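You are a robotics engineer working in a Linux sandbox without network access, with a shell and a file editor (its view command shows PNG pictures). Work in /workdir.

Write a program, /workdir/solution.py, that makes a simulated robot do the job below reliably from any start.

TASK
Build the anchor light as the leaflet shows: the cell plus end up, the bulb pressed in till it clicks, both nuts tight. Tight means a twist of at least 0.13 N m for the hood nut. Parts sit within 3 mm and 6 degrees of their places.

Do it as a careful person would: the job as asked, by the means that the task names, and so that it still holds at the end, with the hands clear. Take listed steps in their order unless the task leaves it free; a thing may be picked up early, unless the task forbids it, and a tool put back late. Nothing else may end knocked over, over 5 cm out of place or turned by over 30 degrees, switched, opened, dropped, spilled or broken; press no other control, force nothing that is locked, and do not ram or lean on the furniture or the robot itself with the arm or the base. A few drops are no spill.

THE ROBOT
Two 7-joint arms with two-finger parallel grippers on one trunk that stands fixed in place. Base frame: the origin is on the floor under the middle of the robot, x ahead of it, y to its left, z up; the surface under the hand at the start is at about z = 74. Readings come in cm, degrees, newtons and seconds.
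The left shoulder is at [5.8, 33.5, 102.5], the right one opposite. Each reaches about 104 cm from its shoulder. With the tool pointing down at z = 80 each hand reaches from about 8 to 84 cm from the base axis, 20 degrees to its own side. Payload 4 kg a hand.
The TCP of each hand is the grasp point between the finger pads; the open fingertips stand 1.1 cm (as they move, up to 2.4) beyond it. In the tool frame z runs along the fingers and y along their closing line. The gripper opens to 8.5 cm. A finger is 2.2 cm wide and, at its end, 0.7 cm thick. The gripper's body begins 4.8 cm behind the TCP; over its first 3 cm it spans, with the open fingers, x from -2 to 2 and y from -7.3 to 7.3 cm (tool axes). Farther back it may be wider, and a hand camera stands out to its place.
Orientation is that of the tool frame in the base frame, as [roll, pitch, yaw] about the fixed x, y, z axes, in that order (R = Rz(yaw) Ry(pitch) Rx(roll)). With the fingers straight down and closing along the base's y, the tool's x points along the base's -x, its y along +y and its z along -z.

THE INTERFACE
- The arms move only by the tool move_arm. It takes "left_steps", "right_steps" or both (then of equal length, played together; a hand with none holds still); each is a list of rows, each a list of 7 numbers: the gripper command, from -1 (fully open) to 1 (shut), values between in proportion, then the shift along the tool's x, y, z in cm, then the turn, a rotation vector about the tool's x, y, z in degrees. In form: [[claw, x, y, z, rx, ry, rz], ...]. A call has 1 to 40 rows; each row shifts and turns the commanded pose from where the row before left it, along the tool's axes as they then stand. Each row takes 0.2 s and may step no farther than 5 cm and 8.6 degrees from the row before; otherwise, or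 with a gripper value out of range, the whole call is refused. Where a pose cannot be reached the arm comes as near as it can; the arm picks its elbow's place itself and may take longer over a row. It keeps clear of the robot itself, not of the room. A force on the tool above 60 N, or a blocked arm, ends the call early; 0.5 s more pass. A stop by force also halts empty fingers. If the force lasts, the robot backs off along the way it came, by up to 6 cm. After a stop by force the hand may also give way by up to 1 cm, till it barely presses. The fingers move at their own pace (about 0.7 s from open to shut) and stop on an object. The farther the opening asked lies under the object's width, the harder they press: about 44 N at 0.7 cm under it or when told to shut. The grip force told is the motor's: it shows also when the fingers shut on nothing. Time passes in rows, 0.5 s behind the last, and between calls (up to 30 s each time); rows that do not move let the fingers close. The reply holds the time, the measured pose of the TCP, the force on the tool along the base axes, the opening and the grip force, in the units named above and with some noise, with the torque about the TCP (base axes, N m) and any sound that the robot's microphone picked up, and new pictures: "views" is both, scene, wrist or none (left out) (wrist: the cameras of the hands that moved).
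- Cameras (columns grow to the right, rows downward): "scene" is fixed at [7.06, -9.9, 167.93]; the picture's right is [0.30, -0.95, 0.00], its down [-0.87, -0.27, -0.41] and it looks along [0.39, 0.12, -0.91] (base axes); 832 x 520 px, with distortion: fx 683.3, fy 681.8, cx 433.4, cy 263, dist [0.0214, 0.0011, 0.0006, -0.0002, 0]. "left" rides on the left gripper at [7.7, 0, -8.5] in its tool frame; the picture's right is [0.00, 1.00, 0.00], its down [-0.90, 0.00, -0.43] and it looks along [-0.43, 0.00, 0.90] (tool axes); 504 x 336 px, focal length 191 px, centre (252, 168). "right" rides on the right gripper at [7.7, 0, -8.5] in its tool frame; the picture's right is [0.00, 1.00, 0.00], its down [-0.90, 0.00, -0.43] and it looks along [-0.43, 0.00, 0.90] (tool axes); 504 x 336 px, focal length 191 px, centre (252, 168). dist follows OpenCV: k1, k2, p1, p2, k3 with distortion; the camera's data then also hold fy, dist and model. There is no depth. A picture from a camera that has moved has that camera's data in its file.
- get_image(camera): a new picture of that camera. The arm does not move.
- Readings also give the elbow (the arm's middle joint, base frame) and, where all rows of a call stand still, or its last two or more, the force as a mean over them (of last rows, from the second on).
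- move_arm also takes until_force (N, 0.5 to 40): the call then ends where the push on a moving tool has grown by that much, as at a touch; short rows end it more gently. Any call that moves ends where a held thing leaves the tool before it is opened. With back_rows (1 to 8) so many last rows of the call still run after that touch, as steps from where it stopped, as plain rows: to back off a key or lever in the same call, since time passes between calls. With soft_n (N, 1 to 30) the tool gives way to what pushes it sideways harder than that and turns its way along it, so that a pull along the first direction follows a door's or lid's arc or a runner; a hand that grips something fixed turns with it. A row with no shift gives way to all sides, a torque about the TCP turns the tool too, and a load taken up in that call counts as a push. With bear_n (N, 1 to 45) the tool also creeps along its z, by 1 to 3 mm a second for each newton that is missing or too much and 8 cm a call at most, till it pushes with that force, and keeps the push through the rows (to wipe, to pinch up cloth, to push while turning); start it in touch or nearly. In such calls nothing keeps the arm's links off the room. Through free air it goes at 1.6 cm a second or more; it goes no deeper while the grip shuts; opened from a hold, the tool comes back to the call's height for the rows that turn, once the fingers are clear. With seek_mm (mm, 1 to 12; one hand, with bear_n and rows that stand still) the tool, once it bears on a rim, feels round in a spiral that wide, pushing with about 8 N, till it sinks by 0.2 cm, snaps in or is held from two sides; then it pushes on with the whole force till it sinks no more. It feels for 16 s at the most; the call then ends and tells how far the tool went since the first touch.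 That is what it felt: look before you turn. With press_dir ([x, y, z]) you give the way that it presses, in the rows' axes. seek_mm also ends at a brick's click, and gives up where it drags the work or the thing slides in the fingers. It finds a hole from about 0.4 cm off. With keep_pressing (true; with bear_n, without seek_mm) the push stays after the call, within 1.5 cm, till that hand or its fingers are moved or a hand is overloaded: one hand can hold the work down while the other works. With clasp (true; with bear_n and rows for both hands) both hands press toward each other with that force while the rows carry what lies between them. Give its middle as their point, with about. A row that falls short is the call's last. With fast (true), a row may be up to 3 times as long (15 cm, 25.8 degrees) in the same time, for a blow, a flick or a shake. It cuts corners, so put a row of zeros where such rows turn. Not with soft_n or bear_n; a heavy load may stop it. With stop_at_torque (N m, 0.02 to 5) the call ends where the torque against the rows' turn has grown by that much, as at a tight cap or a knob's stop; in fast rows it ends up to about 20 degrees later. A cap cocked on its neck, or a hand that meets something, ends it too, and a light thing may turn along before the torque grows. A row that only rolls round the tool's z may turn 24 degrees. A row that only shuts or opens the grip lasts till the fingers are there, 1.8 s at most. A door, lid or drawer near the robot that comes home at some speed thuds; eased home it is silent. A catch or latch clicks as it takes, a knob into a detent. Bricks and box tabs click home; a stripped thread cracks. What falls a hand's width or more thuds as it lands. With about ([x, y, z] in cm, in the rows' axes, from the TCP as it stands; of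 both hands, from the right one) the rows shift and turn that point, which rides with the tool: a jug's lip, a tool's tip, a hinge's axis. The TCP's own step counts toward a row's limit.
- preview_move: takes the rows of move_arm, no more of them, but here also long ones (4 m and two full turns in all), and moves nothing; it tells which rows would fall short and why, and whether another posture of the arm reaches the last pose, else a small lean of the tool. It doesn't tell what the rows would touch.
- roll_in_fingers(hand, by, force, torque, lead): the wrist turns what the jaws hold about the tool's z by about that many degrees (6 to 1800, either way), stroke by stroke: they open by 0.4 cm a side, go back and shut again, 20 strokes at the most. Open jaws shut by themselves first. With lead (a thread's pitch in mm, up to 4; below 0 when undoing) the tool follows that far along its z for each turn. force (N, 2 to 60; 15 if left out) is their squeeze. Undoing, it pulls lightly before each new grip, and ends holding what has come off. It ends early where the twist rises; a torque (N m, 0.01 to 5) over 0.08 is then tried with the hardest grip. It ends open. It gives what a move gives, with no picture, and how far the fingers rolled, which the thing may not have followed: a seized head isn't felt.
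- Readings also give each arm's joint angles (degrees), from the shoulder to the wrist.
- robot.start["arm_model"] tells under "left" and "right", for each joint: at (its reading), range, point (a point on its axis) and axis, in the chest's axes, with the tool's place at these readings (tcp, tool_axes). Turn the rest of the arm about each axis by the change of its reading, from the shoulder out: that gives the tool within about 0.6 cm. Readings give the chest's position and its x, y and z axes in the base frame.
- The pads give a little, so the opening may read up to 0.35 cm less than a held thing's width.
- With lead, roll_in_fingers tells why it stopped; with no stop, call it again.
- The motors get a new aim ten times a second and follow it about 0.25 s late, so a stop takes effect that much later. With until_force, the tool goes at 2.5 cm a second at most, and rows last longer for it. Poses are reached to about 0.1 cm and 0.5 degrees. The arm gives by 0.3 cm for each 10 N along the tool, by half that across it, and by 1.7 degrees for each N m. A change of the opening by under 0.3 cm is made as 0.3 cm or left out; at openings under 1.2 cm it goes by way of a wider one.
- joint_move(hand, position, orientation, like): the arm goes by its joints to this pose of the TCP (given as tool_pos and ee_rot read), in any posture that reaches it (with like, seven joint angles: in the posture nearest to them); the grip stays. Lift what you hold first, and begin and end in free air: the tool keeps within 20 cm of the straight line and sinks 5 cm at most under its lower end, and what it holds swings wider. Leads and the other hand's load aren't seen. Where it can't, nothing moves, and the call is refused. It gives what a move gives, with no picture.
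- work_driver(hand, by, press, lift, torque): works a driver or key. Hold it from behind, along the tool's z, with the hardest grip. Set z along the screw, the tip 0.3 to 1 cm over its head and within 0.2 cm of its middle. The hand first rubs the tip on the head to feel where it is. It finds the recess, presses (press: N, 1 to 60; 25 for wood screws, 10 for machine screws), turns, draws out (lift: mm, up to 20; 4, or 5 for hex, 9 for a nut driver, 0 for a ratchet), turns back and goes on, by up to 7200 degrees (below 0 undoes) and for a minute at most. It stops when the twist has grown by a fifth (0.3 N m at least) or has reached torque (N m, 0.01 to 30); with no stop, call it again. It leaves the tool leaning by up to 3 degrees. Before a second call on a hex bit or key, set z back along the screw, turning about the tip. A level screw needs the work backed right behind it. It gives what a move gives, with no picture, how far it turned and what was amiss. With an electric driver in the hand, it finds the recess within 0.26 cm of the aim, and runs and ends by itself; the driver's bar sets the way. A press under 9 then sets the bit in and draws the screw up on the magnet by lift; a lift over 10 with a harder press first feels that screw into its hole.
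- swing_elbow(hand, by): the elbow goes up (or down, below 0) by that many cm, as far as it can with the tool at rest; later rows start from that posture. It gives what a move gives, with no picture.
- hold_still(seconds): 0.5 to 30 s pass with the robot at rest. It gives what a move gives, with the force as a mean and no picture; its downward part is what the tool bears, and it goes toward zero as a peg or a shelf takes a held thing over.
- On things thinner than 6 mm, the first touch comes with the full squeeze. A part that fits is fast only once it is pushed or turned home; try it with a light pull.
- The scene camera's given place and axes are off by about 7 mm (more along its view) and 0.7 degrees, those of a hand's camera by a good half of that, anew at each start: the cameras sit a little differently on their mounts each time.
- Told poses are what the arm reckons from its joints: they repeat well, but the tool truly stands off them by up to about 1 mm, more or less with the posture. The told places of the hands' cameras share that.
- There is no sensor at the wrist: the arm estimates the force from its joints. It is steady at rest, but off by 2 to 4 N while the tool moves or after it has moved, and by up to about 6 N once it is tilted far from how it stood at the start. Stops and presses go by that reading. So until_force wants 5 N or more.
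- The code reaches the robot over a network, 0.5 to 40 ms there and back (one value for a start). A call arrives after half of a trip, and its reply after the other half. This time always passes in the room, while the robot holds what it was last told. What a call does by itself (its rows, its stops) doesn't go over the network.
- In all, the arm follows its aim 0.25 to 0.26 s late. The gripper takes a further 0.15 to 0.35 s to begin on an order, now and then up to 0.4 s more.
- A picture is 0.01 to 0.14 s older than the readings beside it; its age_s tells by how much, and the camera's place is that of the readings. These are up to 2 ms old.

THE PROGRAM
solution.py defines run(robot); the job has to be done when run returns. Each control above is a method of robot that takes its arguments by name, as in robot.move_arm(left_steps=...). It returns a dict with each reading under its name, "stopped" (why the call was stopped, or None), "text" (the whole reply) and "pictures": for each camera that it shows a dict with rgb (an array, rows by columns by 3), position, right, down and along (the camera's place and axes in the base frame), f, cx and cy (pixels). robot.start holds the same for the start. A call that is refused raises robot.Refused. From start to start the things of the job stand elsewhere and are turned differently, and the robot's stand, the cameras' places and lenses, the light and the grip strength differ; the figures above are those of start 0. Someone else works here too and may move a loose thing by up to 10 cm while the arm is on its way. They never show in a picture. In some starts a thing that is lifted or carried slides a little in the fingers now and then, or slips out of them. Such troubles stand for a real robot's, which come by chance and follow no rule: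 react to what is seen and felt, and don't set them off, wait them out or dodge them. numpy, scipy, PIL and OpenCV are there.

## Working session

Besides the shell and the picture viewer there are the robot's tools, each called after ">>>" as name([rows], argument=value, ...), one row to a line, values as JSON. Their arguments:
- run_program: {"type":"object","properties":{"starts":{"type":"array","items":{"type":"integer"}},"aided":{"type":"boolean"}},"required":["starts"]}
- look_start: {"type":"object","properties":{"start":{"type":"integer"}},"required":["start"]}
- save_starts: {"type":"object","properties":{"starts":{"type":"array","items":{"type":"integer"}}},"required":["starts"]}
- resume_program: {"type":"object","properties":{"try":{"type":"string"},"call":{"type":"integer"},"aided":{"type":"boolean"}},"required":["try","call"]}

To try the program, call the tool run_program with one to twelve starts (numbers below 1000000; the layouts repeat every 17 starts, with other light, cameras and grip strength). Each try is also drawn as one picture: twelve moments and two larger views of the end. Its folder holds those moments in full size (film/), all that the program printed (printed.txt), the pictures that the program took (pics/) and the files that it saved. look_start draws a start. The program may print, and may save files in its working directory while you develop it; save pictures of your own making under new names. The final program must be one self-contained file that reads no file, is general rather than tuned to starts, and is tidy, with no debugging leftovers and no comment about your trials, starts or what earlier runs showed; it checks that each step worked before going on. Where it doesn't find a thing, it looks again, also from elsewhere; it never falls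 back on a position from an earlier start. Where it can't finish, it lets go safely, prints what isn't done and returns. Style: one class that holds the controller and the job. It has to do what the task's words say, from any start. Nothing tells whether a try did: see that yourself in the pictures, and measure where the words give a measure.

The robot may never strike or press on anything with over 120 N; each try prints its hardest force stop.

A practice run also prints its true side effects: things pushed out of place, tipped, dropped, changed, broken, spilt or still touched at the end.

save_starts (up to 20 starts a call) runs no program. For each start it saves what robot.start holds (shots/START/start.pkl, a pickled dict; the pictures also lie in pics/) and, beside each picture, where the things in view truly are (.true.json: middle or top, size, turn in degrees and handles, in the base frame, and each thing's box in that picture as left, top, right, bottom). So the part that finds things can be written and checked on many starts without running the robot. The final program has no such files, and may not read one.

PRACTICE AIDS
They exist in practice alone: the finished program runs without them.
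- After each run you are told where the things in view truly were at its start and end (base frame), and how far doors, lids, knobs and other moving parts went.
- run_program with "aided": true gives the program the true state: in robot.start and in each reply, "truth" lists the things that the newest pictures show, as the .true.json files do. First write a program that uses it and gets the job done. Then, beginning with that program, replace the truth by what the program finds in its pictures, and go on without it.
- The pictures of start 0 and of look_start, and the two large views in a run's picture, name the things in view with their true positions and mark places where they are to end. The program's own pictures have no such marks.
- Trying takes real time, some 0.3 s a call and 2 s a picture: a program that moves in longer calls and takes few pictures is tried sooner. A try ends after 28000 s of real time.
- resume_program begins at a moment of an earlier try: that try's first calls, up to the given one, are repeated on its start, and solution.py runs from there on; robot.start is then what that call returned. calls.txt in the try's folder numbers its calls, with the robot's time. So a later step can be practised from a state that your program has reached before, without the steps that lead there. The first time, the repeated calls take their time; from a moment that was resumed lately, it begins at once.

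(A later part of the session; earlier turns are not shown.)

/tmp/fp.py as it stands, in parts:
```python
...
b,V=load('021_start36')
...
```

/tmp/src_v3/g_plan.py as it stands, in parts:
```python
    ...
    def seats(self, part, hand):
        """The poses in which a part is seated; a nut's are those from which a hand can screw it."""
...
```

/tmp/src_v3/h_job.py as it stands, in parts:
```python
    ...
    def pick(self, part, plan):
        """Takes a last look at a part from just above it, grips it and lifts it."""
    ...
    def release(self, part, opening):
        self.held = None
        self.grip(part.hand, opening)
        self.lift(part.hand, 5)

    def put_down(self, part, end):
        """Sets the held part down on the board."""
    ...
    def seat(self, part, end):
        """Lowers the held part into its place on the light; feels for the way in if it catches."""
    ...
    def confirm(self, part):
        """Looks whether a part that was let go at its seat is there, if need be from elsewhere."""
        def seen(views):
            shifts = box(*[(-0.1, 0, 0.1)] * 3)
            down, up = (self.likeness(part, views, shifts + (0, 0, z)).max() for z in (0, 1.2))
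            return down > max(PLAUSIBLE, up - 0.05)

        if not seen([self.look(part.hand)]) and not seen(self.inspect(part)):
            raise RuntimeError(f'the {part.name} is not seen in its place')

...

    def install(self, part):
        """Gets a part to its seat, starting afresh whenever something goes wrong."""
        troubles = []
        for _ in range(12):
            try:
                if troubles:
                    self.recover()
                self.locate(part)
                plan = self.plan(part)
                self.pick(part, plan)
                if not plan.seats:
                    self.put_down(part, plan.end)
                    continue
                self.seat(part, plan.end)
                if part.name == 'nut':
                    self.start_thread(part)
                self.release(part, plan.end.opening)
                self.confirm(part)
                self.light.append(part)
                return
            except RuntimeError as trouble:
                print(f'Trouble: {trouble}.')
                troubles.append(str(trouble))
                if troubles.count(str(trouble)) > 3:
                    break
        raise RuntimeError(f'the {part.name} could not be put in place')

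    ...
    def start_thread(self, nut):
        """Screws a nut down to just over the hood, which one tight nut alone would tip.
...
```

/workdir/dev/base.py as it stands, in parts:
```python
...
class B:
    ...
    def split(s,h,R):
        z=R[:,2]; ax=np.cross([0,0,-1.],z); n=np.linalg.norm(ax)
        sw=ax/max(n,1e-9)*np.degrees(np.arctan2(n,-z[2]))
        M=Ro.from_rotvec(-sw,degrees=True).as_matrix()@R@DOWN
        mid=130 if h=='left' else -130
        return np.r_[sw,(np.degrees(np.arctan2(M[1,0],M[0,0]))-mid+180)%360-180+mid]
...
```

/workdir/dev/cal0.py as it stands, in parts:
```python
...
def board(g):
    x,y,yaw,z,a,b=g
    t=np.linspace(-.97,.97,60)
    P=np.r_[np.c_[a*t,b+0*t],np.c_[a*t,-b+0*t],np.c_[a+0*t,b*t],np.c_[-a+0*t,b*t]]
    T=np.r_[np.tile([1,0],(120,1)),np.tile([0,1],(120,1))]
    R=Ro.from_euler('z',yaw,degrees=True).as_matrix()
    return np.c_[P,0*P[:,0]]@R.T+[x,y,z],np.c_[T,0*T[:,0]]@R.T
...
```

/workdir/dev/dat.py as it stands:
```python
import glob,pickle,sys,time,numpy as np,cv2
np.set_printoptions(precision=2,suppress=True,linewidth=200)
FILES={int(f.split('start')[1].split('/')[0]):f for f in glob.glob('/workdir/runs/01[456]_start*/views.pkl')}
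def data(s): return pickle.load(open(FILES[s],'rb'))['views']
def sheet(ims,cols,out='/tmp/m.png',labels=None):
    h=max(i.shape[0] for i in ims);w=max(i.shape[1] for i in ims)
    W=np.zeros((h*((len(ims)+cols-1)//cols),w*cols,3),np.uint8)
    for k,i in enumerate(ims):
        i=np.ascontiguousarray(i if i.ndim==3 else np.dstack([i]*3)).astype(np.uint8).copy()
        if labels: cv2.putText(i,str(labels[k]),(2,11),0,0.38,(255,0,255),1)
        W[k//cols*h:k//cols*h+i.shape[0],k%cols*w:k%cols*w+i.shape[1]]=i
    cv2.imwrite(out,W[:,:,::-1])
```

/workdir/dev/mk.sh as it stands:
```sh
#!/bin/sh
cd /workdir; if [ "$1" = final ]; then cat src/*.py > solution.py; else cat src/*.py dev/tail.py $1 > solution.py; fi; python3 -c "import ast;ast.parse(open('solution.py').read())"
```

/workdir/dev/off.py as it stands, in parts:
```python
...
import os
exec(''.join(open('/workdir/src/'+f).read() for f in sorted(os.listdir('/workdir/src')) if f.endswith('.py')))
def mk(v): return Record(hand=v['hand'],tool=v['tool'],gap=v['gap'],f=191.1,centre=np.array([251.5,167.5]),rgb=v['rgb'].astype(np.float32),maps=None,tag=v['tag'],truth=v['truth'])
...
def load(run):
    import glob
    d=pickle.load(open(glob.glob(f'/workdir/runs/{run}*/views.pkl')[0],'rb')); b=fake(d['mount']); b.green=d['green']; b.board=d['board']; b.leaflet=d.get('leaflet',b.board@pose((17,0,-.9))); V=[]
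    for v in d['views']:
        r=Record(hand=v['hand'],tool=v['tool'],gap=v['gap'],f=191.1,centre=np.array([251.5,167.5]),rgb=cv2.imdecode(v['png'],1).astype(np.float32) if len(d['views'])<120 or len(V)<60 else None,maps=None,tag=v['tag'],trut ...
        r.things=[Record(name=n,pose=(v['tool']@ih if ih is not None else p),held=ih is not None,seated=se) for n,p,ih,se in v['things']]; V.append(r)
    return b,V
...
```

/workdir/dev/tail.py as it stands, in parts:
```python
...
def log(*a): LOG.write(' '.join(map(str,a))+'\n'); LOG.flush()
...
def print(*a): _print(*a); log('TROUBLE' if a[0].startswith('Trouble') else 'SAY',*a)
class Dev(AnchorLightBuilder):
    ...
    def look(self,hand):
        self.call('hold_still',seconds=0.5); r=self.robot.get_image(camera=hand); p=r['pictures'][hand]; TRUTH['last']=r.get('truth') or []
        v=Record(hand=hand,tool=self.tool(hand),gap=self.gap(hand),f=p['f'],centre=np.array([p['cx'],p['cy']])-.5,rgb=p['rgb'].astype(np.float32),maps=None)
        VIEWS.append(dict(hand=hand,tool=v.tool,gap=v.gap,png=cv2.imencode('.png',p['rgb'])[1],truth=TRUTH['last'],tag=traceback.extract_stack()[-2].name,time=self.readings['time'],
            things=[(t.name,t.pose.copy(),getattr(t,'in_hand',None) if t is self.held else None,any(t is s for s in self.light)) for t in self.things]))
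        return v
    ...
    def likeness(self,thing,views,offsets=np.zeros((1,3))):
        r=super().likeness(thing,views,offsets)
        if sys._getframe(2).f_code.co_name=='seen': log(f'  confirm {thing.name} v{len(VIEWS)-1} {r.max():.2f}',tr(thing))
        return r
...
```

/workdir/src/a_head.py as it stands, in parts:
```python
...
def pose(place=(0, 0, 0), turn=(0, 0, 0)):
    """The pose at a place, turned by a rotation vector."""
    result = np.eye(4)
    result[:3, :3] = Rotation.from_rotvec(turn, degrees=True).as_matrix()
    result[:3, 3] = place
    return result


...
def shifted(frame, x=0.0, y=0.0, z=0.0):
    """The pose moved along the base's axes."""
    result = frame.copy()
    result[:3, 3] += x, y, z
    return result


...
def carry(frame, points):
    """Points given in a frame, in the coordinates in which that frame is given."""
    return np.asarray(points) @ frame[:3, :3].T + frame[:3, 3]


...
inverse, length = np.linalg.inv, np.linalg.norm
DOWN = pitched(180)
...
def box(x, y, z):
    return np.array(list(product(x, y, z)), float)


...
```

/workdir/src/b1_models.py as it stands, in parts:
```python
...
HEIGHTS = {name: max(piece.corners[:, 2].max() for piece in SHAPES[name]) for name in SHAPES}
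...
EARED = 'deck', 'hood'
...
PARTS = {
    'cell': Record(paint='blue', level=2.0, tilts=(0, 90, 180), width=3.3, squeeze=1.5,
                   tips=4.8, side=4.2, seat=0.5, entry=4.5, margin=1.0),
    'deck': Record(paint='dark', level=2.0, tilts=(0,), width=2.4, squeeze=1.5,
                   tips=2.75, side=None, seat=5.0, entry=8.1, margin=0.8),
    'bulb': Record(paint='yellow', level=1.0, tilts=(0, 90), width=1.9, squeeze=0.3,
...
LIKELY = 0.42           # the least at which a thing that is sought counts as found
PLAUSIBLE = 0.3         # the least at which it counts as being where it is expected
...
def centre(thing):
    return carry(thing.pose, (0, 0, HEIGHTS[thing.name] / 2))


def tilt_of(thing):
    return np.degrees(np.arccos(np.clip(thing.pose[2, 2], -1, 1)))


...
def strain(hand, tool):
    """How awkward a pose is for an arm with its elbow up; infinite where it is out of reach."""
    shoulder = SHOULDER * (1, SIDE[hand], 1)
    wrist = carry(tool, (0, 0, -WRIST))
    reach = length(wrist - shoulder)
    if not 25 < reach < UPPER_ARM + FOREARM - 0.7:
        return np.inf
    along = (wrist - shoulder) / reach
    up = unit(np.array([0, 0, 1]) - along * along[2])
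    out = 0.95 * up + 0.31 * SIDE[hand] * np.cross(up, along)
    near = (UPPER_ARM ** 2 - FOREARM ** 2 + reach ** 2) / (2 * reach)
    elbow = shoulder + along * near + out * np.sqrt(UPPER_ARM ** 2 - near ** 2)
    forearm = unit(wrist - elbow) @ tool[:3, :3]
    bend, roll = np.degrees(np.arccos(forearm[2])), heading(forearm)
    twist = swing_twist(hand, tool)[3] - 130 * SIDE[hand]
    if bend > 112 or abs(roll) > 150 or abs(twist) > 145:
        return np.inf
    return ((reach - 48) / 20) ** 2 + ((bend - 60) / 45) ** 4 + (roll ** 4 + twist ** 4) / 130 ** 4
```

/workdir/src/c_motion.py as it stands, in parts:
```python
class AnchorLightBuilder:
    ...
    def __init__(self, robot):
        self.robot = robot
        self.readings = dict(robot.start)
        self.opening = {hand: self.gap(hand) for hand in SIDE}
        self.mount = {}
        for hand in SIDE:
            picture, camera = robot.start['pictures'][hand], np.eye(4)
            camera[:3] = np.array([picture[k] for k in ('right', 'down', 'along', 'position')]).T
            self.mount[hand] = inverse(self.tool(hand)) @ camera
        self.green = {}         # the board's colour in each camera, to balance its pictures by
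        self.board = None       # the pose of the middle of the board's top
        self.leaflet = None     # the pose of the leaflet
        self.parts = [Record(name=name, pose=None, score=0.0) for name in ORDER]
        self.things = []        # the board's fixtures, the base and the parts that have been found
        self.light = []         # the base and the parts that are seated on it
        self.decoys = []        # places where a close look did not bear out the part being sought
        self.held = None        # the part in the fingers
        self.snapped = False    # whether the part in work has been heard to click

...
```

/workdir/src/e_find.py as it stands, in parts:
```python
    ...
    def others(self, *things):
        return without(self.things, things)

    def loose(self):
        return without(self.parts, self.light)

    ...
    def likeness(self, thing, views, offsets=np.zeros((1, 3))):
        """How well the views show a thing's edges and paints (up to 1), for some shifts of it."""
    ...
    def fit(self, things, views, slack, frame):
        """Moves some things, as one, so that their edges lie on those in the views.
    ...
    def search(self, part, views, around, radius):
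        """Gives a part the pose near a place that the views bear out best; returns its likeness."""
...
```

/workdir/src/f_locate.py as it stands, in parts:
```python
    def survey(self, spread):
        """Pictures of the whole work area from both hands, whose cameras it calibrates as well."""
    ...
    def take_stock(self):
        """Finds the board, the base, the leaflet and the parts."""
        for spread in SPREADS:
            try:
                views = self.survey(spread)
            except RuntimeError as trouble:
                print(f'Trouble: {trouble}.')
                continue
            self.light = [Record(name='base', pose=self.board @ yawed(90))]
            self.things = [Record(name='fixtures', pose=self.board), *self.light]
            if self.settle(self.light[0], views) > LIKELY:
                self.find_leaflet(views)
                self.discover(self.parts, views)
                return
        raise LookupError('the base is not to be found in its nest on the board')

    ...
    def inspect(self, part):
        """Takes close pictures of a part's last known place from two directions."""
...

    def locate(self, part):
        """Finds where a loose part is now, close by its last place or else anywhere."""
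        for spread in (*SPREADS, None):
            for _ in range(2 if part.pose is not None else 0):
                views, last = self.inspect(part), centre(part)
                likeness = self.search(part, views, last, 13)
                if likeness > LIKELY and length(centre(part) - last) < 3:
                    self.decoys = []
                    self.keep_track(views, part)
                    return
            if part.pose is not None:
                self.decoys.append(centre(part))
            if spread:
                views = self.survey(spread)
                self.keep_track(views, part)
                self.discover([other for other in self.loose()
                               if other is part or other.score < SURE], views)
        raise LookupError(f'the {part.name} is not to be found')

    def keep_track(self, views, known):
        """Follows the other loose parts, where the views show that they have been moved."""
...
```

```bash
cd /workdir; sed -i 's/if bend > 112 or abs(roll) > 150 or/if bend > 112 or abs(roll) > 160 or/' src/b1_models.py; grep -n "bend > 112" src/*.py; for r in runs/0[2-4]*; do f=$r/log.txt; [ -f $f ] || continue; awk -v r=$r '/^PLAN/{p=$2" "$4} /left the tool/ && !/TROUBLE/{print r, p, $0}' $f | cut -c1-220; done; ls -d runs/0[2-4]* | wc -l
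```

```text
src/b1_models.py:238:    if bend > 112 or abs(roll) > 160 or abs(twist) > 145:
runs/021_start39 nut seats=True      move_arm {} right [51.09 -9.96 83.45] F [0.8, -0.5, 0.9] Tz -0.02 g 0.88 t 574.3 | stopped in row 5 (right hand): the held thing left the tool; the commanded  []
runs/023_start41 hood seats=True      move_arm {} right [ 51.06 -13.24  83.97] F [0.4, 0.7, -1.8] Tz -0.03 g 1.37 t 422.5 | stopped in row 4 (right hand): the held thing left the tool; the commanded  []
runs/024_start45 lens seats=True      move_arm {} left [28.09 12.7  86.12] F [0.2, -0.4, -1.9] Tz -0.11 g 5.13 t 360.4 | stopped in row 5 (left hand): the held thing left the tool; the commanded p []
runs/024_start45 nut seats=True      move_arm {} left [40.23  3.97 99.15] F [2.4, -1.8, -1.3] Tz 0.04 g 0.79 t 490.1 | stopped in row 8 (left hand): the held thing left the tool; the commanded p ['heard: thud']
runs/024_start50 deck seats=True      move_arm {} left [55.13 22.45 84.68] F [-2.2, 0.6, -0.7] Tz -0.02 g 0.97 t 139.6 | stopped in row 5 (left hand): the held thing left the tool; the commanded p []
runs/038_start1056 nut seats=True      move_arm {} right [ 46.68 -24.91  82.93] F [-0.9, -0.4, -1.3] Tz 0.15 g 1.2 t 641.7 | stopped in row 5 (right hand): the held thing left the tool; the commanded  []
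runs/038_start1097 cell seats=True      move_arm {} left [51.38  4.97 99.97] F [-0.8, 0.6, 0.5] Tz 0.02 g 1.85 t 102.0 | stopped in row 10 (left hand): the held thing left the tool; the commanded  ['heard: thud']
runs/038_start1097 cell seats=True      move_arm {} right [60.56 -9.86 88.63] F [-0.2, -0.6, -1.2] Tz -0.37 g 1.82 t 192.2 | stopped in row 6 (right hand): the held thing left the tool; the commanded  []
runs/039_start122 deck seats=True      move_arm {} left [39.86 13.69 86.69] F [1.4, 0.4, 0.0] Tz -0.15 g 0.88 t 203.4 | stopped in row 6 (left hand): the held thing left the tool; the commanded p []
runs/039_start124 bulb seats=True      move_arm {} left [43.84 33.95 82.61] F [-2.2, 1.1, 0.9] Tz 0.24 g 1.61 t 233.1 | stopped in row 6 (left hand): the held thing left the tool; the commanded p []
runs/040_start37 nut seats=True      move_arm {} right [ 56.03 -17.69  85.11] F [0.5, -0.9, -2.1] Tz -0.16 g 0.92 t 400.4 | stopped in row 6 (right hand): the held thing left the tool; the commanded  []
runs/040_start44 cell seats=True      move_arm {} left [50.34  9.7  99.98] F [-0.9, -0.4, 1.2] Tz -0.11 g 1.83 t 335.9 | stopped in row 6 (left hand): the held thing left the tool; the commanded p ['heard: thud']
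runs/040_start44 lens seats=False      move_arm {} right [61.65 -9.71 85.9 ] F [-0.2, 1.1, -2.1] Tz 0.08 g 5.12 t 894.5 | stopped in row 6 (right hand): the held thing left the tool; the commanded  []
runs/040_start45 cell seats=True      move_arm {} left [32.77 -5.08 86.81] F [0.6, -0.1, -1.6] Tz -0.01 g 1.85 t 177.1 | stopped in row 5 (left hand): the held thing left the tool; the commanded p []
69
```

```bash
cd /workdir; dev/mk.sh dev/drop.py; wc -l solution.py
```

```text
1494 solution.py
```

>>> run_program(starts=[34,35,37,39,43,44,47,48], aided=true)

```text
start 34: the program ran to its end; ended at 680 s after 452 calls; force stops 0; side effects: none; picture: runs/041_start34/film.png
truly, at the start (base frame, cm): blue cell middle [34.6, 10.0, 77.9], turned 121.0 degrees; lamp deck middle [57.6, 7.5, 76.9], turned -1.0 degrees; ribbed lens middle [55.2, -22.7, 78.0], turned 166.0 degrees; lamp hood middle [57.1, -4.0, 76.7], turned 96.0 degrees; yellow bulb middle [36.9, 21.8, 74.9], turned 138.0 degrees; hood nut middle [35.2, -19.8, 75.9], turned -117.0 degrees; hood nut middle [60.2, -15.8, 75.9], turned 149.0 degrees; anchor light base middle [46.5, -5.0, 82.4], turned -90.0 degrees; anchor light kit board middle [46.5, -5.0, 74.8], turned -90.0 degrees; anchor light leaflet middle [76.0, -5.0, 87.3], turned -90.0 degrees
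truly, at the end (base frame, cm): lamp deck middle [46.5, -5.0, 81.9], turned -90.0 degrees; ribbed lens middle [46.6, -5.0, 85.2], turned -174.0 degrees; lamp hood middle [46.5, -5.0, 89.6], turned 90.0 degrees; hood nut middle [35.2, -19.8, 75.9], turned -117.0 degrees; hood nut middle [60.2, -15.8, 75.9], turned 149.0 degrees
Trouble: dropped bulb.
Trouble: the hood has been moved.
Trouble: dropped hood.
Stopping: the hood is not to be found. Not done: putting in the hood, putting in the nut, putting in the nut, tightening the nuts.

start 35: the program ran to its end; ended at 345 s after 222 calls; force stops 0; side effects: none; picture: runs/041_start35/film.png
truly, at the start (base frame, cm): blue cell middle [37.3, -1.0, 77.9], turned -167.0 degrees; lamp deck middle [48.0, 13.0, 76.9], turned -158.0 degrees; ribbed lens middle [38.2, -17.6, 78.0], turned -53.0 degrees; lamp hood middle [43.3, -29.2, 75.8], turned -21.0 degrees; yellow bulb middle [47.9, 21.1, 75.8], turned -46.0 degrees; hood nut middle [65.5, -4.8, 75.9], turned 56.0 degrees; hood nut middle [61.6, 6.2, 75.9], turned 60.0 degrees; anchor light base middle [51.5, 0.0, 82.4], turned -90.0 degrees; anchor light kit board middle [51.5, 0.0, 74.8], turned -90.0 degrees; anchor light leaflet middle [79.5, 0.9, 87.3], turned -94.0 degrees
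truly, at the end (base frame, cm): blue cell middle [51.5, 0.0, 78.4], turned -141.0 degrees; lamp deck middle [48.0, 13.0, 76.9], turned -158.0 degrees; ribbed lens middle [38.2, -17.6, 78.0], turned -53.0 degrees; lamp hood middle [43.3, -29.2, 75.8], turned -21.0 degrees; yellow bulb middle [47.8, 21.0, 75.8], turned -135.0 degrees; hood nut middle [65.5, -4.8, 75.9], turned 56.0 degrees; hood nut middle [61.6, 6.2, 75.9], turned 60.0 degrees
Trouble: dropped cell.
Stopping: the cell is not to be found. Not done: putting in the cell, putting in the deck, putting in the bulb, putting in the lens, putting in the hood, putting in the nut, putting in the nut, tightening the nuts.

start 37: the program ran to its end; ended at 988 s after 478 calls; force stops 0; side effects: none; picture: runs/041_start37/film.png
truly, at the start (base frame, cm): blue cell middle [30.9, 14.1, 77.9], turned 142.0 degrees; lamp deck middle [44.1, 17.8, 76.9], turned 50.0 degrees; ribbed lens middle [37.7, -19.3, 78.0], turned -168.0 degrees; lamp hood middle [30.2, 2.2, 76.7], turned -156.0 degrees; yellow bulb middle [28.0, 21.7, 75.8], turned 119.0 degrees; hood nut middle [56.0, -17.6, 75.9], turned 55.0 degrees; hood nut middle [31.4, -30.6, 75.0], turned -84.0 degrees; anchor light base middle [41.5, 0.0, 82.4], turned -90.0 degrees; anchor light kit board middle [41.5, 0.0, 74.8], turned -90.0 degrees; anchor light leaflet middle [69.4, -5.2, 87.3], turned -89.0 degrees
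truly, at the end (base frame, cm): lamp deck middle [41.6, 0.0, 81.9], turned 89.0 degrees; ribbed lens middle [41.5, 0.0, 85.2], turned -167.0 degrees; lamp hood middle [41.5, 0.1, 89.6], turned -91.0 degrees; hood nut middle [41.5, -4.1, 89.7], turned 119.0 degrees; hood nut middle [41.6, 4.1, 89.7], turned 149.0 degrees
Trouble: the right arm stopped: stopped in row 6 (right hand): the held thing left the tool; the commanded pose is now the measured one.
Trouble: dropped nut.
The anchor light is built.

start 39: the program ran to its end; ended at 351 s after 246 calls; force stops 0; side effects: none; picture: runs/041_start39/film.png
truly, at the start (base frame, cm): blue cell middle [33.8, 15.3, 77.9], turned -174.0 degrees; lamp deck middle [30.2, 25.6, 76.6], turned 98.0 degrees; ribbed lens middle [37.0, -5.4, 78.0], turned 71.0 degrees; lamp hood middle [50.3, -8.6, 76.7], turned 103.0 degrees; yellow bulb middle [44.5, 32.4, 74.9], turned -61.0 degrees; hood nut middle [54.7, 11.8, 75.9], turned 15.0 degrees; hood nut middle [52.9, 2.9, 75.9], turned 119.0 degrees; anchor light base middle [46.5, 5.0, 82.4], turned -90.0 degrees; anchor light kit board middle [46.5, 5.0, 74.8], turned -90.0 degrees; anchor light leaflet middle [74.2, 11.2, 87.3], turned -86.0 degrees
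truly, at the end (base frame, cm): blue cell middle [46.5, 5.0, 78.4], turned -161.0 degrees; lamp deck middle [30.2, 25.6, 76.6], turned 98.0 degrees; ribbed lens middle [37.0, -5.4, 78.0], turned 71.0 degrees; lamp hood middle [50.3, -8.6, 76.7], turned 103.0 degrees; yellow bulb middle [44.5, 32.4, 74.9], turned -61.0 degrees; hood nut middle [54.7, 11.8, 75.9], turned 15.0 degrees; hood nut middle [52.9, 2.9, 75.9], turned 119.0 degrees
Trouble: the cell has been moved.
Trouble: dropped cell.
Stopping: the cell is not to be found. Not done: putting in the cell, putting in the deck, putting in the bulb, putting in the lens, putting in the hood, putting in the nut, putting in the nut, tightening the nuts.

start 43: the program ran to its end; ended at 583 s after 355 calls; force stops 0; side effects: none; picture: runs/041_start43/film.png
truly, at the start (base frame, cm): blue cell middle [40.9, 18.5, 77.9], turned -179.0 degrees; lamp deck middle [64.1, 21.9, 76.9], turned 167.0 degrees; ribbed lens middle [43.8, -10.9, 78.0], turned 91.0 degrees; lamp hood middle [64.1, 7.5, 76.7], turned 39.0 degrees; yellow bulb middle [55.5, 28.1, 75.8], turned -62.0 degrees; hood nut middle [47.6, -27.8, 75.0], turned 25.0 degrees; hood nut middle [65.5, -3.1, 75.9], turned 136.0 degrees; anchor light base middle [51.5, 5.0, 82.4], turned -90.0 degrees; anchor light kit board middle [51.5, 5.0, 74.8], turned -90.0 degrees
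truly, at the end (base frame, cm): lamp deck middle [51.5, 5.0, 81.9], turned 90.0 degrees; ribbed lens middle [52.4, 5.6, 85.5], turned 88.0 degrees; lamp hood middle [64.1, 7.5, 76.7], turned 39.0 degrees; yellow bulb middle [51.5, 5.0, 84.5], turned 171.0 degrees; hood nut middle [47.6, -27.8, 75.0], turned 25.0 degrees; hood nut middle [65.5, -3.1, 75.9], turned 136.0 degrees
Trouble: the left arm stopped: stopped in row 5 (left hand): the held thing left the tool; the commanded pose is now the measured one.
Trouble: dropped lens.
Stopping: the lens is not to be found. Not done: putting in the lens, putting in the hood, putting in the nut, putting in the nut, tightening the nuts.

start 44: the program ran to its end; ended at 967 s after 455 calls; force stops 0; side effects: none; picture: runs/041_start44/film.png
truly, at the start (base frame, cm): blue cell middle [41.1, 5.0, 77.9], turned -16.0 degrees; lamp deck middle [33.0, 10.1, 76.9], turned 106.0 degrees; ribbed lens middle [55.1, -15.4, 78.0], turned -78.0 degrees; lamp hood middle [41.7, -37.8, 75.8], turned 153.0 degrees; yellow bulb middle [43.6, 15.1, 75.8], turned -105.0 degrees; hood nut middle [57.7, -28.8, 75.9], turned 117.0 degrees; hood nut middle [61.0, 0.9, 75.9], turned -160.0 degrees; anchor light base middle [46.5, -5.0, 82.4], turned -90.0 degrees; anchor light kit board middle [46.5, -5.0, 74.8], turned -90.0 degrees; anchor light leaflet middle [75.5, -9.4, 87.3], turned -89.0 degrees
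truly, at the end (base frame, cm): lamp deck middle [46.6, -4.8, 81.9], turned 90.0 degrees; ribbed lens middle [46.6, -4.8, 85.2], turned -56.0 degrees; lamp hood middle [46.5, -4.8, 89.6], turned 89.0 degrees; yellow bulb middle [46.6, -4.8, 84.5], turned -170.0 degrees; hood nut middle [46.6, -0.8, 89.7], turned 153.0 degrees; hood nut middle [46.6, -9.0, 89.7], turned 64.0 degrees
Trouble: dropped cell.
Trouble: the left arm stopped: stopped in row 6 (left hand): the held thing left the tool; the commanded pose is now the measured one.
The anchor light is built.

start 47: the program ran to its end; ended at 401 s after 273 calls; force stops 0; side effects: none; picture: runs/041_start47/film.png
truly, at the start (base frame, cm): blue cell middle [59.5, 20.7, 77.9], turned -23.0 degrees; lamp deck middle [47.1, 20.2, 76.9], turned 81.0 degrees; ribbed lens middle [37.2, -18.8, 78.0], turned -97.0 degrees; lamp hood middle [50.0, -11.4, 76.7], turned 29.0 degrees; yellow bulb middle [39.1, 35.1, 75.0], turned -56.0 degrees; hood nut middle [61.4, -2.3, 75.9], turned -176.0 degrees; hood nut middle [59.5, 5.1, 75.9], turned -79.0 degrees; anchor light base middle [46.5, 5.0, 82.4], turned -90.0 degrees; anchor light kit board middle [46.5, 5.0, 74.8], turned -90.0 degrees; anchor light leaflet middle [75.0, 8.3, 87.3], turned -89.0 degrees
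truly, at the end (base frame, cm): lamp deck middle [46.5, 5.1, 81.9], turned 90.0 degrees; ribbed lens middle [37.2, -18.8, 78.0], turned -97.0 degrees; lamp hood middle [50.0, -11.4, 76.7], turned 29.0 degrees; yellow bulb middle [15.7, 17.5, 5.5], turned -143.0 degrees; hood nut middle [61.4, -2.3, 75.9], turned -176.0 degrees; hood nut middle [59.5, 5.1, 75.9], turned -79.0 degrees
Trouble: dropped bulb.
Stopping: the bulb is not to be found. Not done: putting in the bulb, putting in the lens, putting in the hood, putting in the nut, putting in the nut, tightening the nuts.

start 48: the program ran to its end; ended at 580 s after 338 calls; force stops 0; side effects: none; picture: runs/041_start48/film.png
truly, at the start (base frame, cm): blue cell middle [40.4, -0.7, 77.9], turned 159.0 degrees; lamp deck middle [55.3, 6.9, 76.9], turned -121.0 degrees; ribbed lens middle [59.2, -9.5, 78.0], turned -126.0 degrees; lamp hood middle [42.1, -21.3, 76.7], turned -177.0 degrees; yellow bulb middle [33.3, 12.2, 75.8], turned 49.0 degrees; hood nut middle [47.3, -32.2, 75.9], turned -121.0 degrees; hood nut middle [60.9, -35.8, 75.0], turned -11.0 degrees; anchor light base middle [46.5, -10.0, 82.4], turned -90.0 degrees; anchor light kit board middle [46.5, -10.0, 74.8], turned -90.0 degrees; anchor light leaflet middle [76.0, -10.0, 87.3], turned -90.0 degrees
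truly, at the end (base frame, cm): lamp deck middle [46.5, -10.0, 81.9], turned -90.0 degrees; ribbed lens middle [46.5, -10.0, 85.2], turned -101.0 degrees; lamp hood middle [42.1, -21.3, 76.7], turned -177.0 degrees; yellow bulb middle [46.5, -10.0, 84.5], turned 171.0 degrees; hood nut middle [47.3, -32.2, 75.9], turned -121.0 degrees; hood nut middle [60.9, -35.8, 75.0], turned -11.0 degrees
Trouble: the cell has been moved.
Trouble: dropped lens.
Stopping: the lens is not to be found. Not done: putting in the lens, putting in the hood, putting in the nut, putting in the nut, tightening the nuts.
```

```bash
cd /workdir; cat > /tmp/s1.py <<'E'
exec(open('/workdir/dev/off.py').read())
import glob,re
from multiprocessing import Pool
cv2.setNumThreads(1)
def one(d):
    run=os.path.basename(os.path.dirname(d)); b,V=load(run); out=[]
    L=open(os.path.dirname(d)+'/log.txt').read().splitlines(); last=0
    for i,l in enumerate(L):
        if l.startswith('DROP'):
            name=l.split()[1]
            if name=='nut': continue
            m=[re.search(r' v(\d+) ',x) for x in L[i:] if x.startswith('  search')][0]; k=int(m.group(1)); vs=V[k-1:k+1]
            if vs[0].rgb is None: continue
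            b.things=vs[1].things; b.light=[t for t in b.things if t.seated]; part=[t for t in b.things if t.name==name][0]
            aim=carry(inverse(b.board),centre(part)).round(1)
            sv=[v for v in V[k:k+20] if v.tag=='survey' and v.rgb is not None][:10]
            o=f'{run} {name} {l.split("->")[1]} aim {aim}'
            for views in (vs,sv):
                if not views: continue
                part.pose=b.light[0].pose@pose((0,0,PARTS[name].seat)); s0=b.likeness(part,views,box(*[(-.1,0,.1)]*3)).max(); c=centre(part)
                b.fit([part],views,(.5,.5,.5,3,3,3 if name in EARED else .01),pose(c)); o+=f' | {s0:.2f} fit {b.likeness(part,views)[0]:.2f} d {length(centre(part)-c):.2f} t {tilt_of(part):.1f}'
                if name=='cell': part.pose=pose(c)@DOWN@pose((0,0,-3.05)); o+=f' flip {b.likeness(part,views,box(*[(-.1,0,.1)]*3)).max():.2f}'
            out.append(o)
    return '\n'.join(out)
if __name__=='__main__':
    with Pool(2) as P:
        for r in P.imap(one,sorted(glob.glob('/workdir/runs/04[01]*/views.pkl'))): print(r,flush=True)
E
OMP_NUM_THREADS=1 python3 /tmp/s1.py; grep -h confirm runs/03[89]*/log.txt | awk 'NR%2==1{a[$2]=a[$2]" "$4} END{for(k in a)print k,a[k]}'
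```

```text
040_start121 cell  [([0.0, 1.1, 7.3], 28)] aim [ 9.1 18.1  3. ] | 0.18 fit 0.19 d 0.19 t 3.3 flip 0.19 | 0.24 fit 0.25 d 0.69 t 7.4 flip 0.26
040_start34 deck  [([4.9, 5.6, 2.3], 6)] aim [10.8 12.6  2. ] | 0.18 fit 0.20 d 0.69 t 5.9 | 0.20 fit 0.19 d 0.19 t 2.6
040_start35 deck  [([-2.0, 7.8, 2.3], 6)] aim [-3.5 13.   2. ] | 0.22 fit 0.21 d 0.07 t 2.4 | 0.19 fit 0.18 d 0.03 t 2.7

040_start39 cell  [([-12.0, -6.1, 1.7], 90)] aim [-12.8  10.3   3. ] | 0.16 fit 0.17 d 0.35 t 9.2 flip 0.18 | 0.21 fit 0.24 d 0.28 t 5.4 flip 0.22
040_start40 bulb  [([-4.5, 3.0, 1.3], 106)] aim [-11.9  20.2   0.9] | 0.19 fit 0.17 d 0.79 t 0.8 | 0.20 fit 0.15 d 0.28 t 3.1
040_start41 deck  [([16.6, 1.8, 2.8], 36)] aim [ 7.5 14.9  2. ] | 0.16 fit 0.16 d 0.67 t 1.3 | 0.20 fit 0.20 d 0.08 t 2.3
040_start42 deck  [([-0.2, 5.2, 13.6], 63)] aim [-0.6 14.4  1.9] | 0.14 fit 0.14 d 0.24 t 1.7 | 0.16 fit 0.16 d 0.25 t 0.5
040_start43 cell  [([-3.9, 4.2, 3.5], 7)] aim [-10.7  13.4   3. ] | 0.13 fit 0.18 d 0.34 t 11.2 flip 0.17 | 0.21 fit 0.23 d 0.28 t 6.2 flip 0.23
040_start44 cell  [([12.1, 0.2, 1.6], 90)] aim [-5.4 10.   3. ] | 0.09 fit 0.35 d 0.32 t 5.8 flip 0.07 | 0.21 fit 0.24 d 0.27 t 4.0 flip 0.23
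040_start44 bulb  [([-9.3, 17.2, 0.9], 90)] aim [-3.1 20.2  1. ] | 0.25 fit 0.26 d 1.25 t 2.2
040_start44 lens  [([16.3, -6.5, 2.4], 79)] aim [  8.6 -10.5   3.1] | 0.15 fit 0.21 d 0.66 t 3.5
040_start45 deck  [([5.5, 5.9, 2.3], 6)] aim [10.6 11.1  2. ] | 0.18 fit 0.17 d 0.23 t 3.0
040_start45 hood  [([7.6, -6.3, 2.1], 130)] aim [ 12.  -17.3   1.8] | -0.00 fit -0.00 d 0.00 t 0.2 | 0.13 fit 0.14 d 0.06 t 6.0
040_start46 deck  [([-0.0, -0.1, 15.2], 0)] aim [ 7.  14.   1.9] | 0.17 fit 0.18 d 0.79 t 6.8 | 0.17 fit 0.17 d 0.07 t 3.5
041_start34 bulb  [([-0.7, 10.0, 1.0], 90)] aim [-9.9 26.8  0.1] | 0.00 fit 0.00 d 0.00 t 0.1 | 0.20 fit 0.16 d 0.24 t 9.2
041_start34 hood  [([-0.1, 0.1, 14.7], 0)] aim [ 9.4 -1.7  1.8] | 0.60 fit 0.60 d 0.10 t 0.4 | 0.64 fit 0.64 d 0.12 t 0.3
041_start35 cell  [([-0.1, 0.0, 3.5], 0)] aim [-14.2  -1.    3. ] | 0.70 fit 0.69 d 0.24 t 2.3 flip 0.53 | 0.61 fit 0.61 d 0.27 t 3.3 flip 0.45

041_start39 cell  [([-0.0, 0.0, 3.5], 0)] aim [-10.2   1.5   3. ] | 0.63 fit 0.63 d 0.25 t 3.2 flip 0.43 | 0.62 fit 0.62 d 0.21 t 2.5 flip 0.45
041_start43 lens  [([0.8, 0.5, 10.6], 7)] aim [ -7.9 -15.9   3.1] | 0.28 fit 0.25 d 1.35 t 9.2 | 0.27 fit 0.31 d 0.40 t 3.4
041_start44 cell  [([-3.3, 7.9, 1.9], 96)] aim [-5.4 10.   3. ] | 0.13 fit 0.32 d 0.35 t 6.8 flip 0.09
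041_start47 bulb  [([-30.7, 12.5, -69.4], 90)] aim [-7.4 30.   0. ] | 0.00 fit 0.00 d 0.00 t 0.3 | 0.21 fit 0.18 d 0.27 t 14.0
041_start48 lens  [([0.0, -0.2, 10.3], 0)] aim [12.7  0.4  3. ] | 0.57 fit 0.54 d 0.18 t 0.4 | 0.65 fit 0.65 d 0.14 t 0.4
nut  0.54 0.57 0.59 0.57 0.61 0.58 0.51 0.61 0.54 0.53 0.59 0.58 0.53 0.56 0.55 0.55 0.62 0.60 0.61 0.62 0.56 0.55 0.58 0.62 0.53 0.61 0.63 0.56 0.61 0.58 0.55 0.58 0.62 0.60
cell  0.63 0.57 0.51 0.64 0.57 0.60 0.55 0.47 0.61 0.52 0.50 0.61 0.63 0.53 0.63 0.48 0.57 0.47
bulb  0.48 0.46 0.46 0.53 0.44 0.52 0.52 0.45 0.50 0.43 0.44 0.57 0.55 0.51 0.46 0.51 0.47
lens  0.65 0.66 0.65 0.68 0.67 0.69 0.66 0.68 0.64 0.69 0.68 0.69 0.69 0.70 0.67 0.68 0.68
deck  0.69 0.70 0.65 0.70 0.70 0.68 0.68 0.70 0.71 0.69 0.72 0.72 0.72 0.69 0.73 0.69 0.72 0.69
hood  0.66 0.67 0.65 0.66 0.67 0.68 0.66 0.68 0.70 0.67 0.65 0.69 0.68 0.69 0.68 0.69 0.67
```

```bash
cd /workdir; cp -r src /tmp/src_v4; python3 - <<'E'
def sub(p,a,b):
    p='/workdir/src/'+p; s=open(p).read(); assert s.count(a)==1,(p,a,s.count(a)); open(p,'w').write(s.replace(a,b))
sub('f_locate.py','''    def locate(self, part):
        """Finds where a loose part is now, close by its last place or else anywhere."""
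''','''    def stands(self, part, views, least):
        """Whether some views show a part in its pose, and neither higher up nor upside down."""
        own, scores = part.pose, []
        for rival in (shifted(own, z=1.2), shifted(own @ DOWN, z=HEIGHTS[part.name]), own):
            part.pose = rival
            scores.append(self.likeness(part, views, box(*[(-0.1, 0, 0.1)] * 3)).max())
        return scores[-1] > max(least, max(scores) - 0.05)

    def locate(self, part):
        """Finds a part, close by its last place or else anywhere; tells whether it is still loose.

        One that has slipped out of the fingers over the light may have fallen into its seat.
        """
''')
sub('f_locate.py','''                    self.keep_track(views, part)
                    return
''','''                    self.keep_track(views, part)
                    return True
''')
sub('f_locate.py','''                views = self.survey(spread)
                self.keep_track(views, part)
''','''                views = self.survey(spread)
                if part.hand is not None and part.name != 'nut':
                    self.things = [*self.others(part), part]
                    part.pose = self.seats(part, part.hand)[0]
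                    if self.stands(part, views, LIKELY):
                        return False
                self.keep_track(views, part)
''')
sub('c_motion.py',"Record(name=name, pose=None, score=0.0)","Record(name=name, pose=None, score=0.0, hand=None)")
sub('h_job.py','''        def seen(views):
            shifts = box(*[(-0.1, 0, 0.1)] * 3)
            down, up = (self.likeness(part, views, shifts + (0, 0, z)).max() for z in (0, 1.2))
            return down > max(PLAUSIBLE, up - 0.05)

        if not seen([self.look(part.hand)]) and not seen(self.inspect(part)):
''','''        if not (self.stands(part, [self.look(part.hand)], PLAUSIBLE)
                or self.stands(part, self.inspect(part), PLAUSIBLE)):
''')
sub('h_job.py','''    def install(self, part):
''','''    def bring(self, part):
        """Takes a part to its seat, or to where a better hold is to be had; tells if it is in."""
        plan = self.plan(part)
        self.pick(part, plan)
        if not plan.seats:
            self.put_down(part, plan.end)
            return False
        self.seat(part, plan.end)
        if part.name == 'nut':
            self.start_thread(part)
        self.release(part, plan.end.opening)
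        self.confirm(part)
        return True

    def install(self, part):
''')
sub('h_job.py','''                self.locate(part)
                plan = self.plan(part)
                self.pick(part, plan)
                if not plan.seats:
                    self.put_down(part, plan.end)
                    continue
                self.seat(part, plan.end)
                if part.name == 'nut':
                    self.start_thread(part)
                self.release(part, plan.end.opening)
                self.confirm(part)
                self.light.append(part)
                return
''','''                if not self.locate(part) or self.bring(part):
                    self.light.append(part)
                    return
''')
E
grep -n "" src/f_locate.py | sed -n '100,160p'; awk 'length>100{print FILENAME": "FNR}' src/*.py
cat > /tmp/s2.py <<'E'
exec(open('/workdir/dev/off.py').read())
import glob
from multiprocessing import Pool
cv2.setNumThreads(1)
def one(d):
    b,V=load(os.path.basename(os.path.dirname(d))); out=[]
    for v in V:
        if v.tag=='confirm' and v.rgb is not None:
            b.things=v.things; part=max([t for t in v.things if not t.seated and t.name in PARTS],key=lambda t:t.pose[2,3]-100*(length(t.pose[:2,3]-b.board[:2,3])>5))
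            own=part.pose; sc=[]
            for r in (own,shifted(own, z=1.2), shifted(own @ DOWN, z=HEIGHTS[part.name])):
                part.pose=r; sc.append(b.likeness(part,[v],box(*[(-0.1, 0, 0.1)] * 3)).max())
            out.append((part.name,sc[0],sc[0]-sc[1],sc[0]-sc[2]))
    return out
if __name__=='__main__':
    with Pool(2) as P: R=sum(P.map(one,sorted(glob.glob('/workdir/runs/03[289]*/views.pkl')+glob.glob('/workdir/runs/04*/views.pkl'))),[])
    for n in PARTS:
        a=np.array([r[1:] for r in R if r[0]==n]); print(n,len(a),a.min(0),np.median(a,0))
E
OMP_NUM_THREADS=1 python3 /tmp/s2.py
```

```text
100:            options.append((strain(hand, view.tool) + 4 * blocked + 0.15 * height, view))
101:        for cost, view in sorted(options, key=lambda option: option[0]):
102:            if (cost < np.inf and len(views) < 2
103:                    and all(seen.tool[:3, 0] @ view.tool[:3, 0] < 0.3 for seen in views)
104:                    and self.room(hand_shape(FULL_GAP), [view.tool], obstacles).min() > 1.5
105:                    and self.reachable(view.hand, view.tool)):
106:                self.opening[view.hand] = FULL_GAP
107:                self.travel(view.hand, view.tool)
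108:                views.append(self.look(view.hand))
109:        return views
110:
111:    def stands(self, part, views, least):
112:        """Whether some views show a part in its pose, and neither higher up nor upside down."""
113:        own, scores = part.pose, []
114:        for rival in (shifted(own, z=1.2), shifted(own @ DOWN, z=HEIGHTS[part.name]), own):
115:            part.pose = rival
116:            scores.append(self.likeness(part, views, box(*[(-0.1, 0, 0.1)] * 3)).max())
117:        return scores[-1] > max(least, max(scores) - 0.05)
118:
119:    def locate(self, part):
120:        """Finds a part, close by its last place or else anywhere; tells whether it is still loose.
121:
122:        One that has slipped out of the fingers over the light may have fallen into its seat.
123:        """
124:        for spread in (*SPREADS, None):
125:            for _ in range(2 if part.pose is not None else 0):
126:                views, last = self.inspect(part), centre(part)
127:                likeness = self.search(part, views, last, 13)
128:                if likeness > LIKELY and length(centre(part) - last) < 3:
129:                    self.decoys = []
130:                    self.keep_track(views, part)
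131:                    return True
132:            if part.pose is not None:
133:                self.decoys.append(centre(part))
134:            if spread:
135:                views = self.survey(spread)
136:                if part.hand is not None and part.name != 'nut':
137:                    self.things = [*self.others(part), part]
138:                    part.pose = self.seats(part, part.hand)[0]
139:                    if self.stands(part, views, LIKELY):
140:                        return False
141:                self.keep_track(views, part)
142:                self.discover([other for other in self.loose()
143:                               if other is part or other.score < SURE], views)
144:        raise LookupError(f'the {part.name} is not to be found')
145:
146:    def keep_track(self, views, known):
147:        """Follows the other loose parts, where the views show that they have been moved."""
148:        for part in self.loose():
149:            if part is not known and part.pose is not None:
150:                last, middle = part.pose, centre(part)
151:                near = [view for view in views if length(view.tool[:3, 3] - middle) < 27
152:                        and self.in_sight(view, middle[None], self.others(part))[0]]
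153:                if (near and self.likeness(part, near)[0] < PLAUSIBLE
154:                        and self.search(part, views, middle, 13) < LIKELY + 0.05):
155:                    part.pose = last
cell 33 [0.45 0.07 0.12] [0.56 0.2  0.17]
deck 28 [0.63 0.14 0.1 ] [0.69 0.19 0.17]
bulb 26 [ 0.44 -0.    0.06] [0.58 0.17 0.24]
lens 23 [ 0.61  0.16 -0.05] [ 0.66  0.21 -0.04]
hood 21 [0.63 0.1  0.26] [0.67 0.18 0.34]
nut 40 [0.51 0.14 0.04] [0.57 0.26 0.09]
```

```bash
cd /workdir; python3 - <<'E'
def sub(p,a,b):
    p='/workdir/src/'+p; s=open(p).read(); assert s.count(a)==1,(p,a,s.count(a)); open(p,'w').write(s.replace(a,b))
sub('f_locate.py','''        """Whether some views show a part in its pose, and neither higher up nor upside down."""
        own, scores = part.pose, []
        for rival in (shifted(own, z=1.2), shifted(own @ DOWN, z=HEIGHTS[part.name]), own):
            part.pose = rival
''','''        """Whether some views show a part in its pose and no higher, and the cell plus end up."""
        own, scores = part.pose, []
        flipped = [shifted(own @ DOWN, z=HEIGHTS['cell'])] if part.name == 'cell' else []
        for rival in (*flipped, shifted(own, z=1.2), own):
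            part.pose = rival
''')
E
sed -i "s/if sys._getframe(2).f_code.co_name=='seen'/if sys._getframe(1).f_code.co_name=='stands'/" dev/tail.py; dev/mk.sh dev/drop.py
```

```text
(no output)
```

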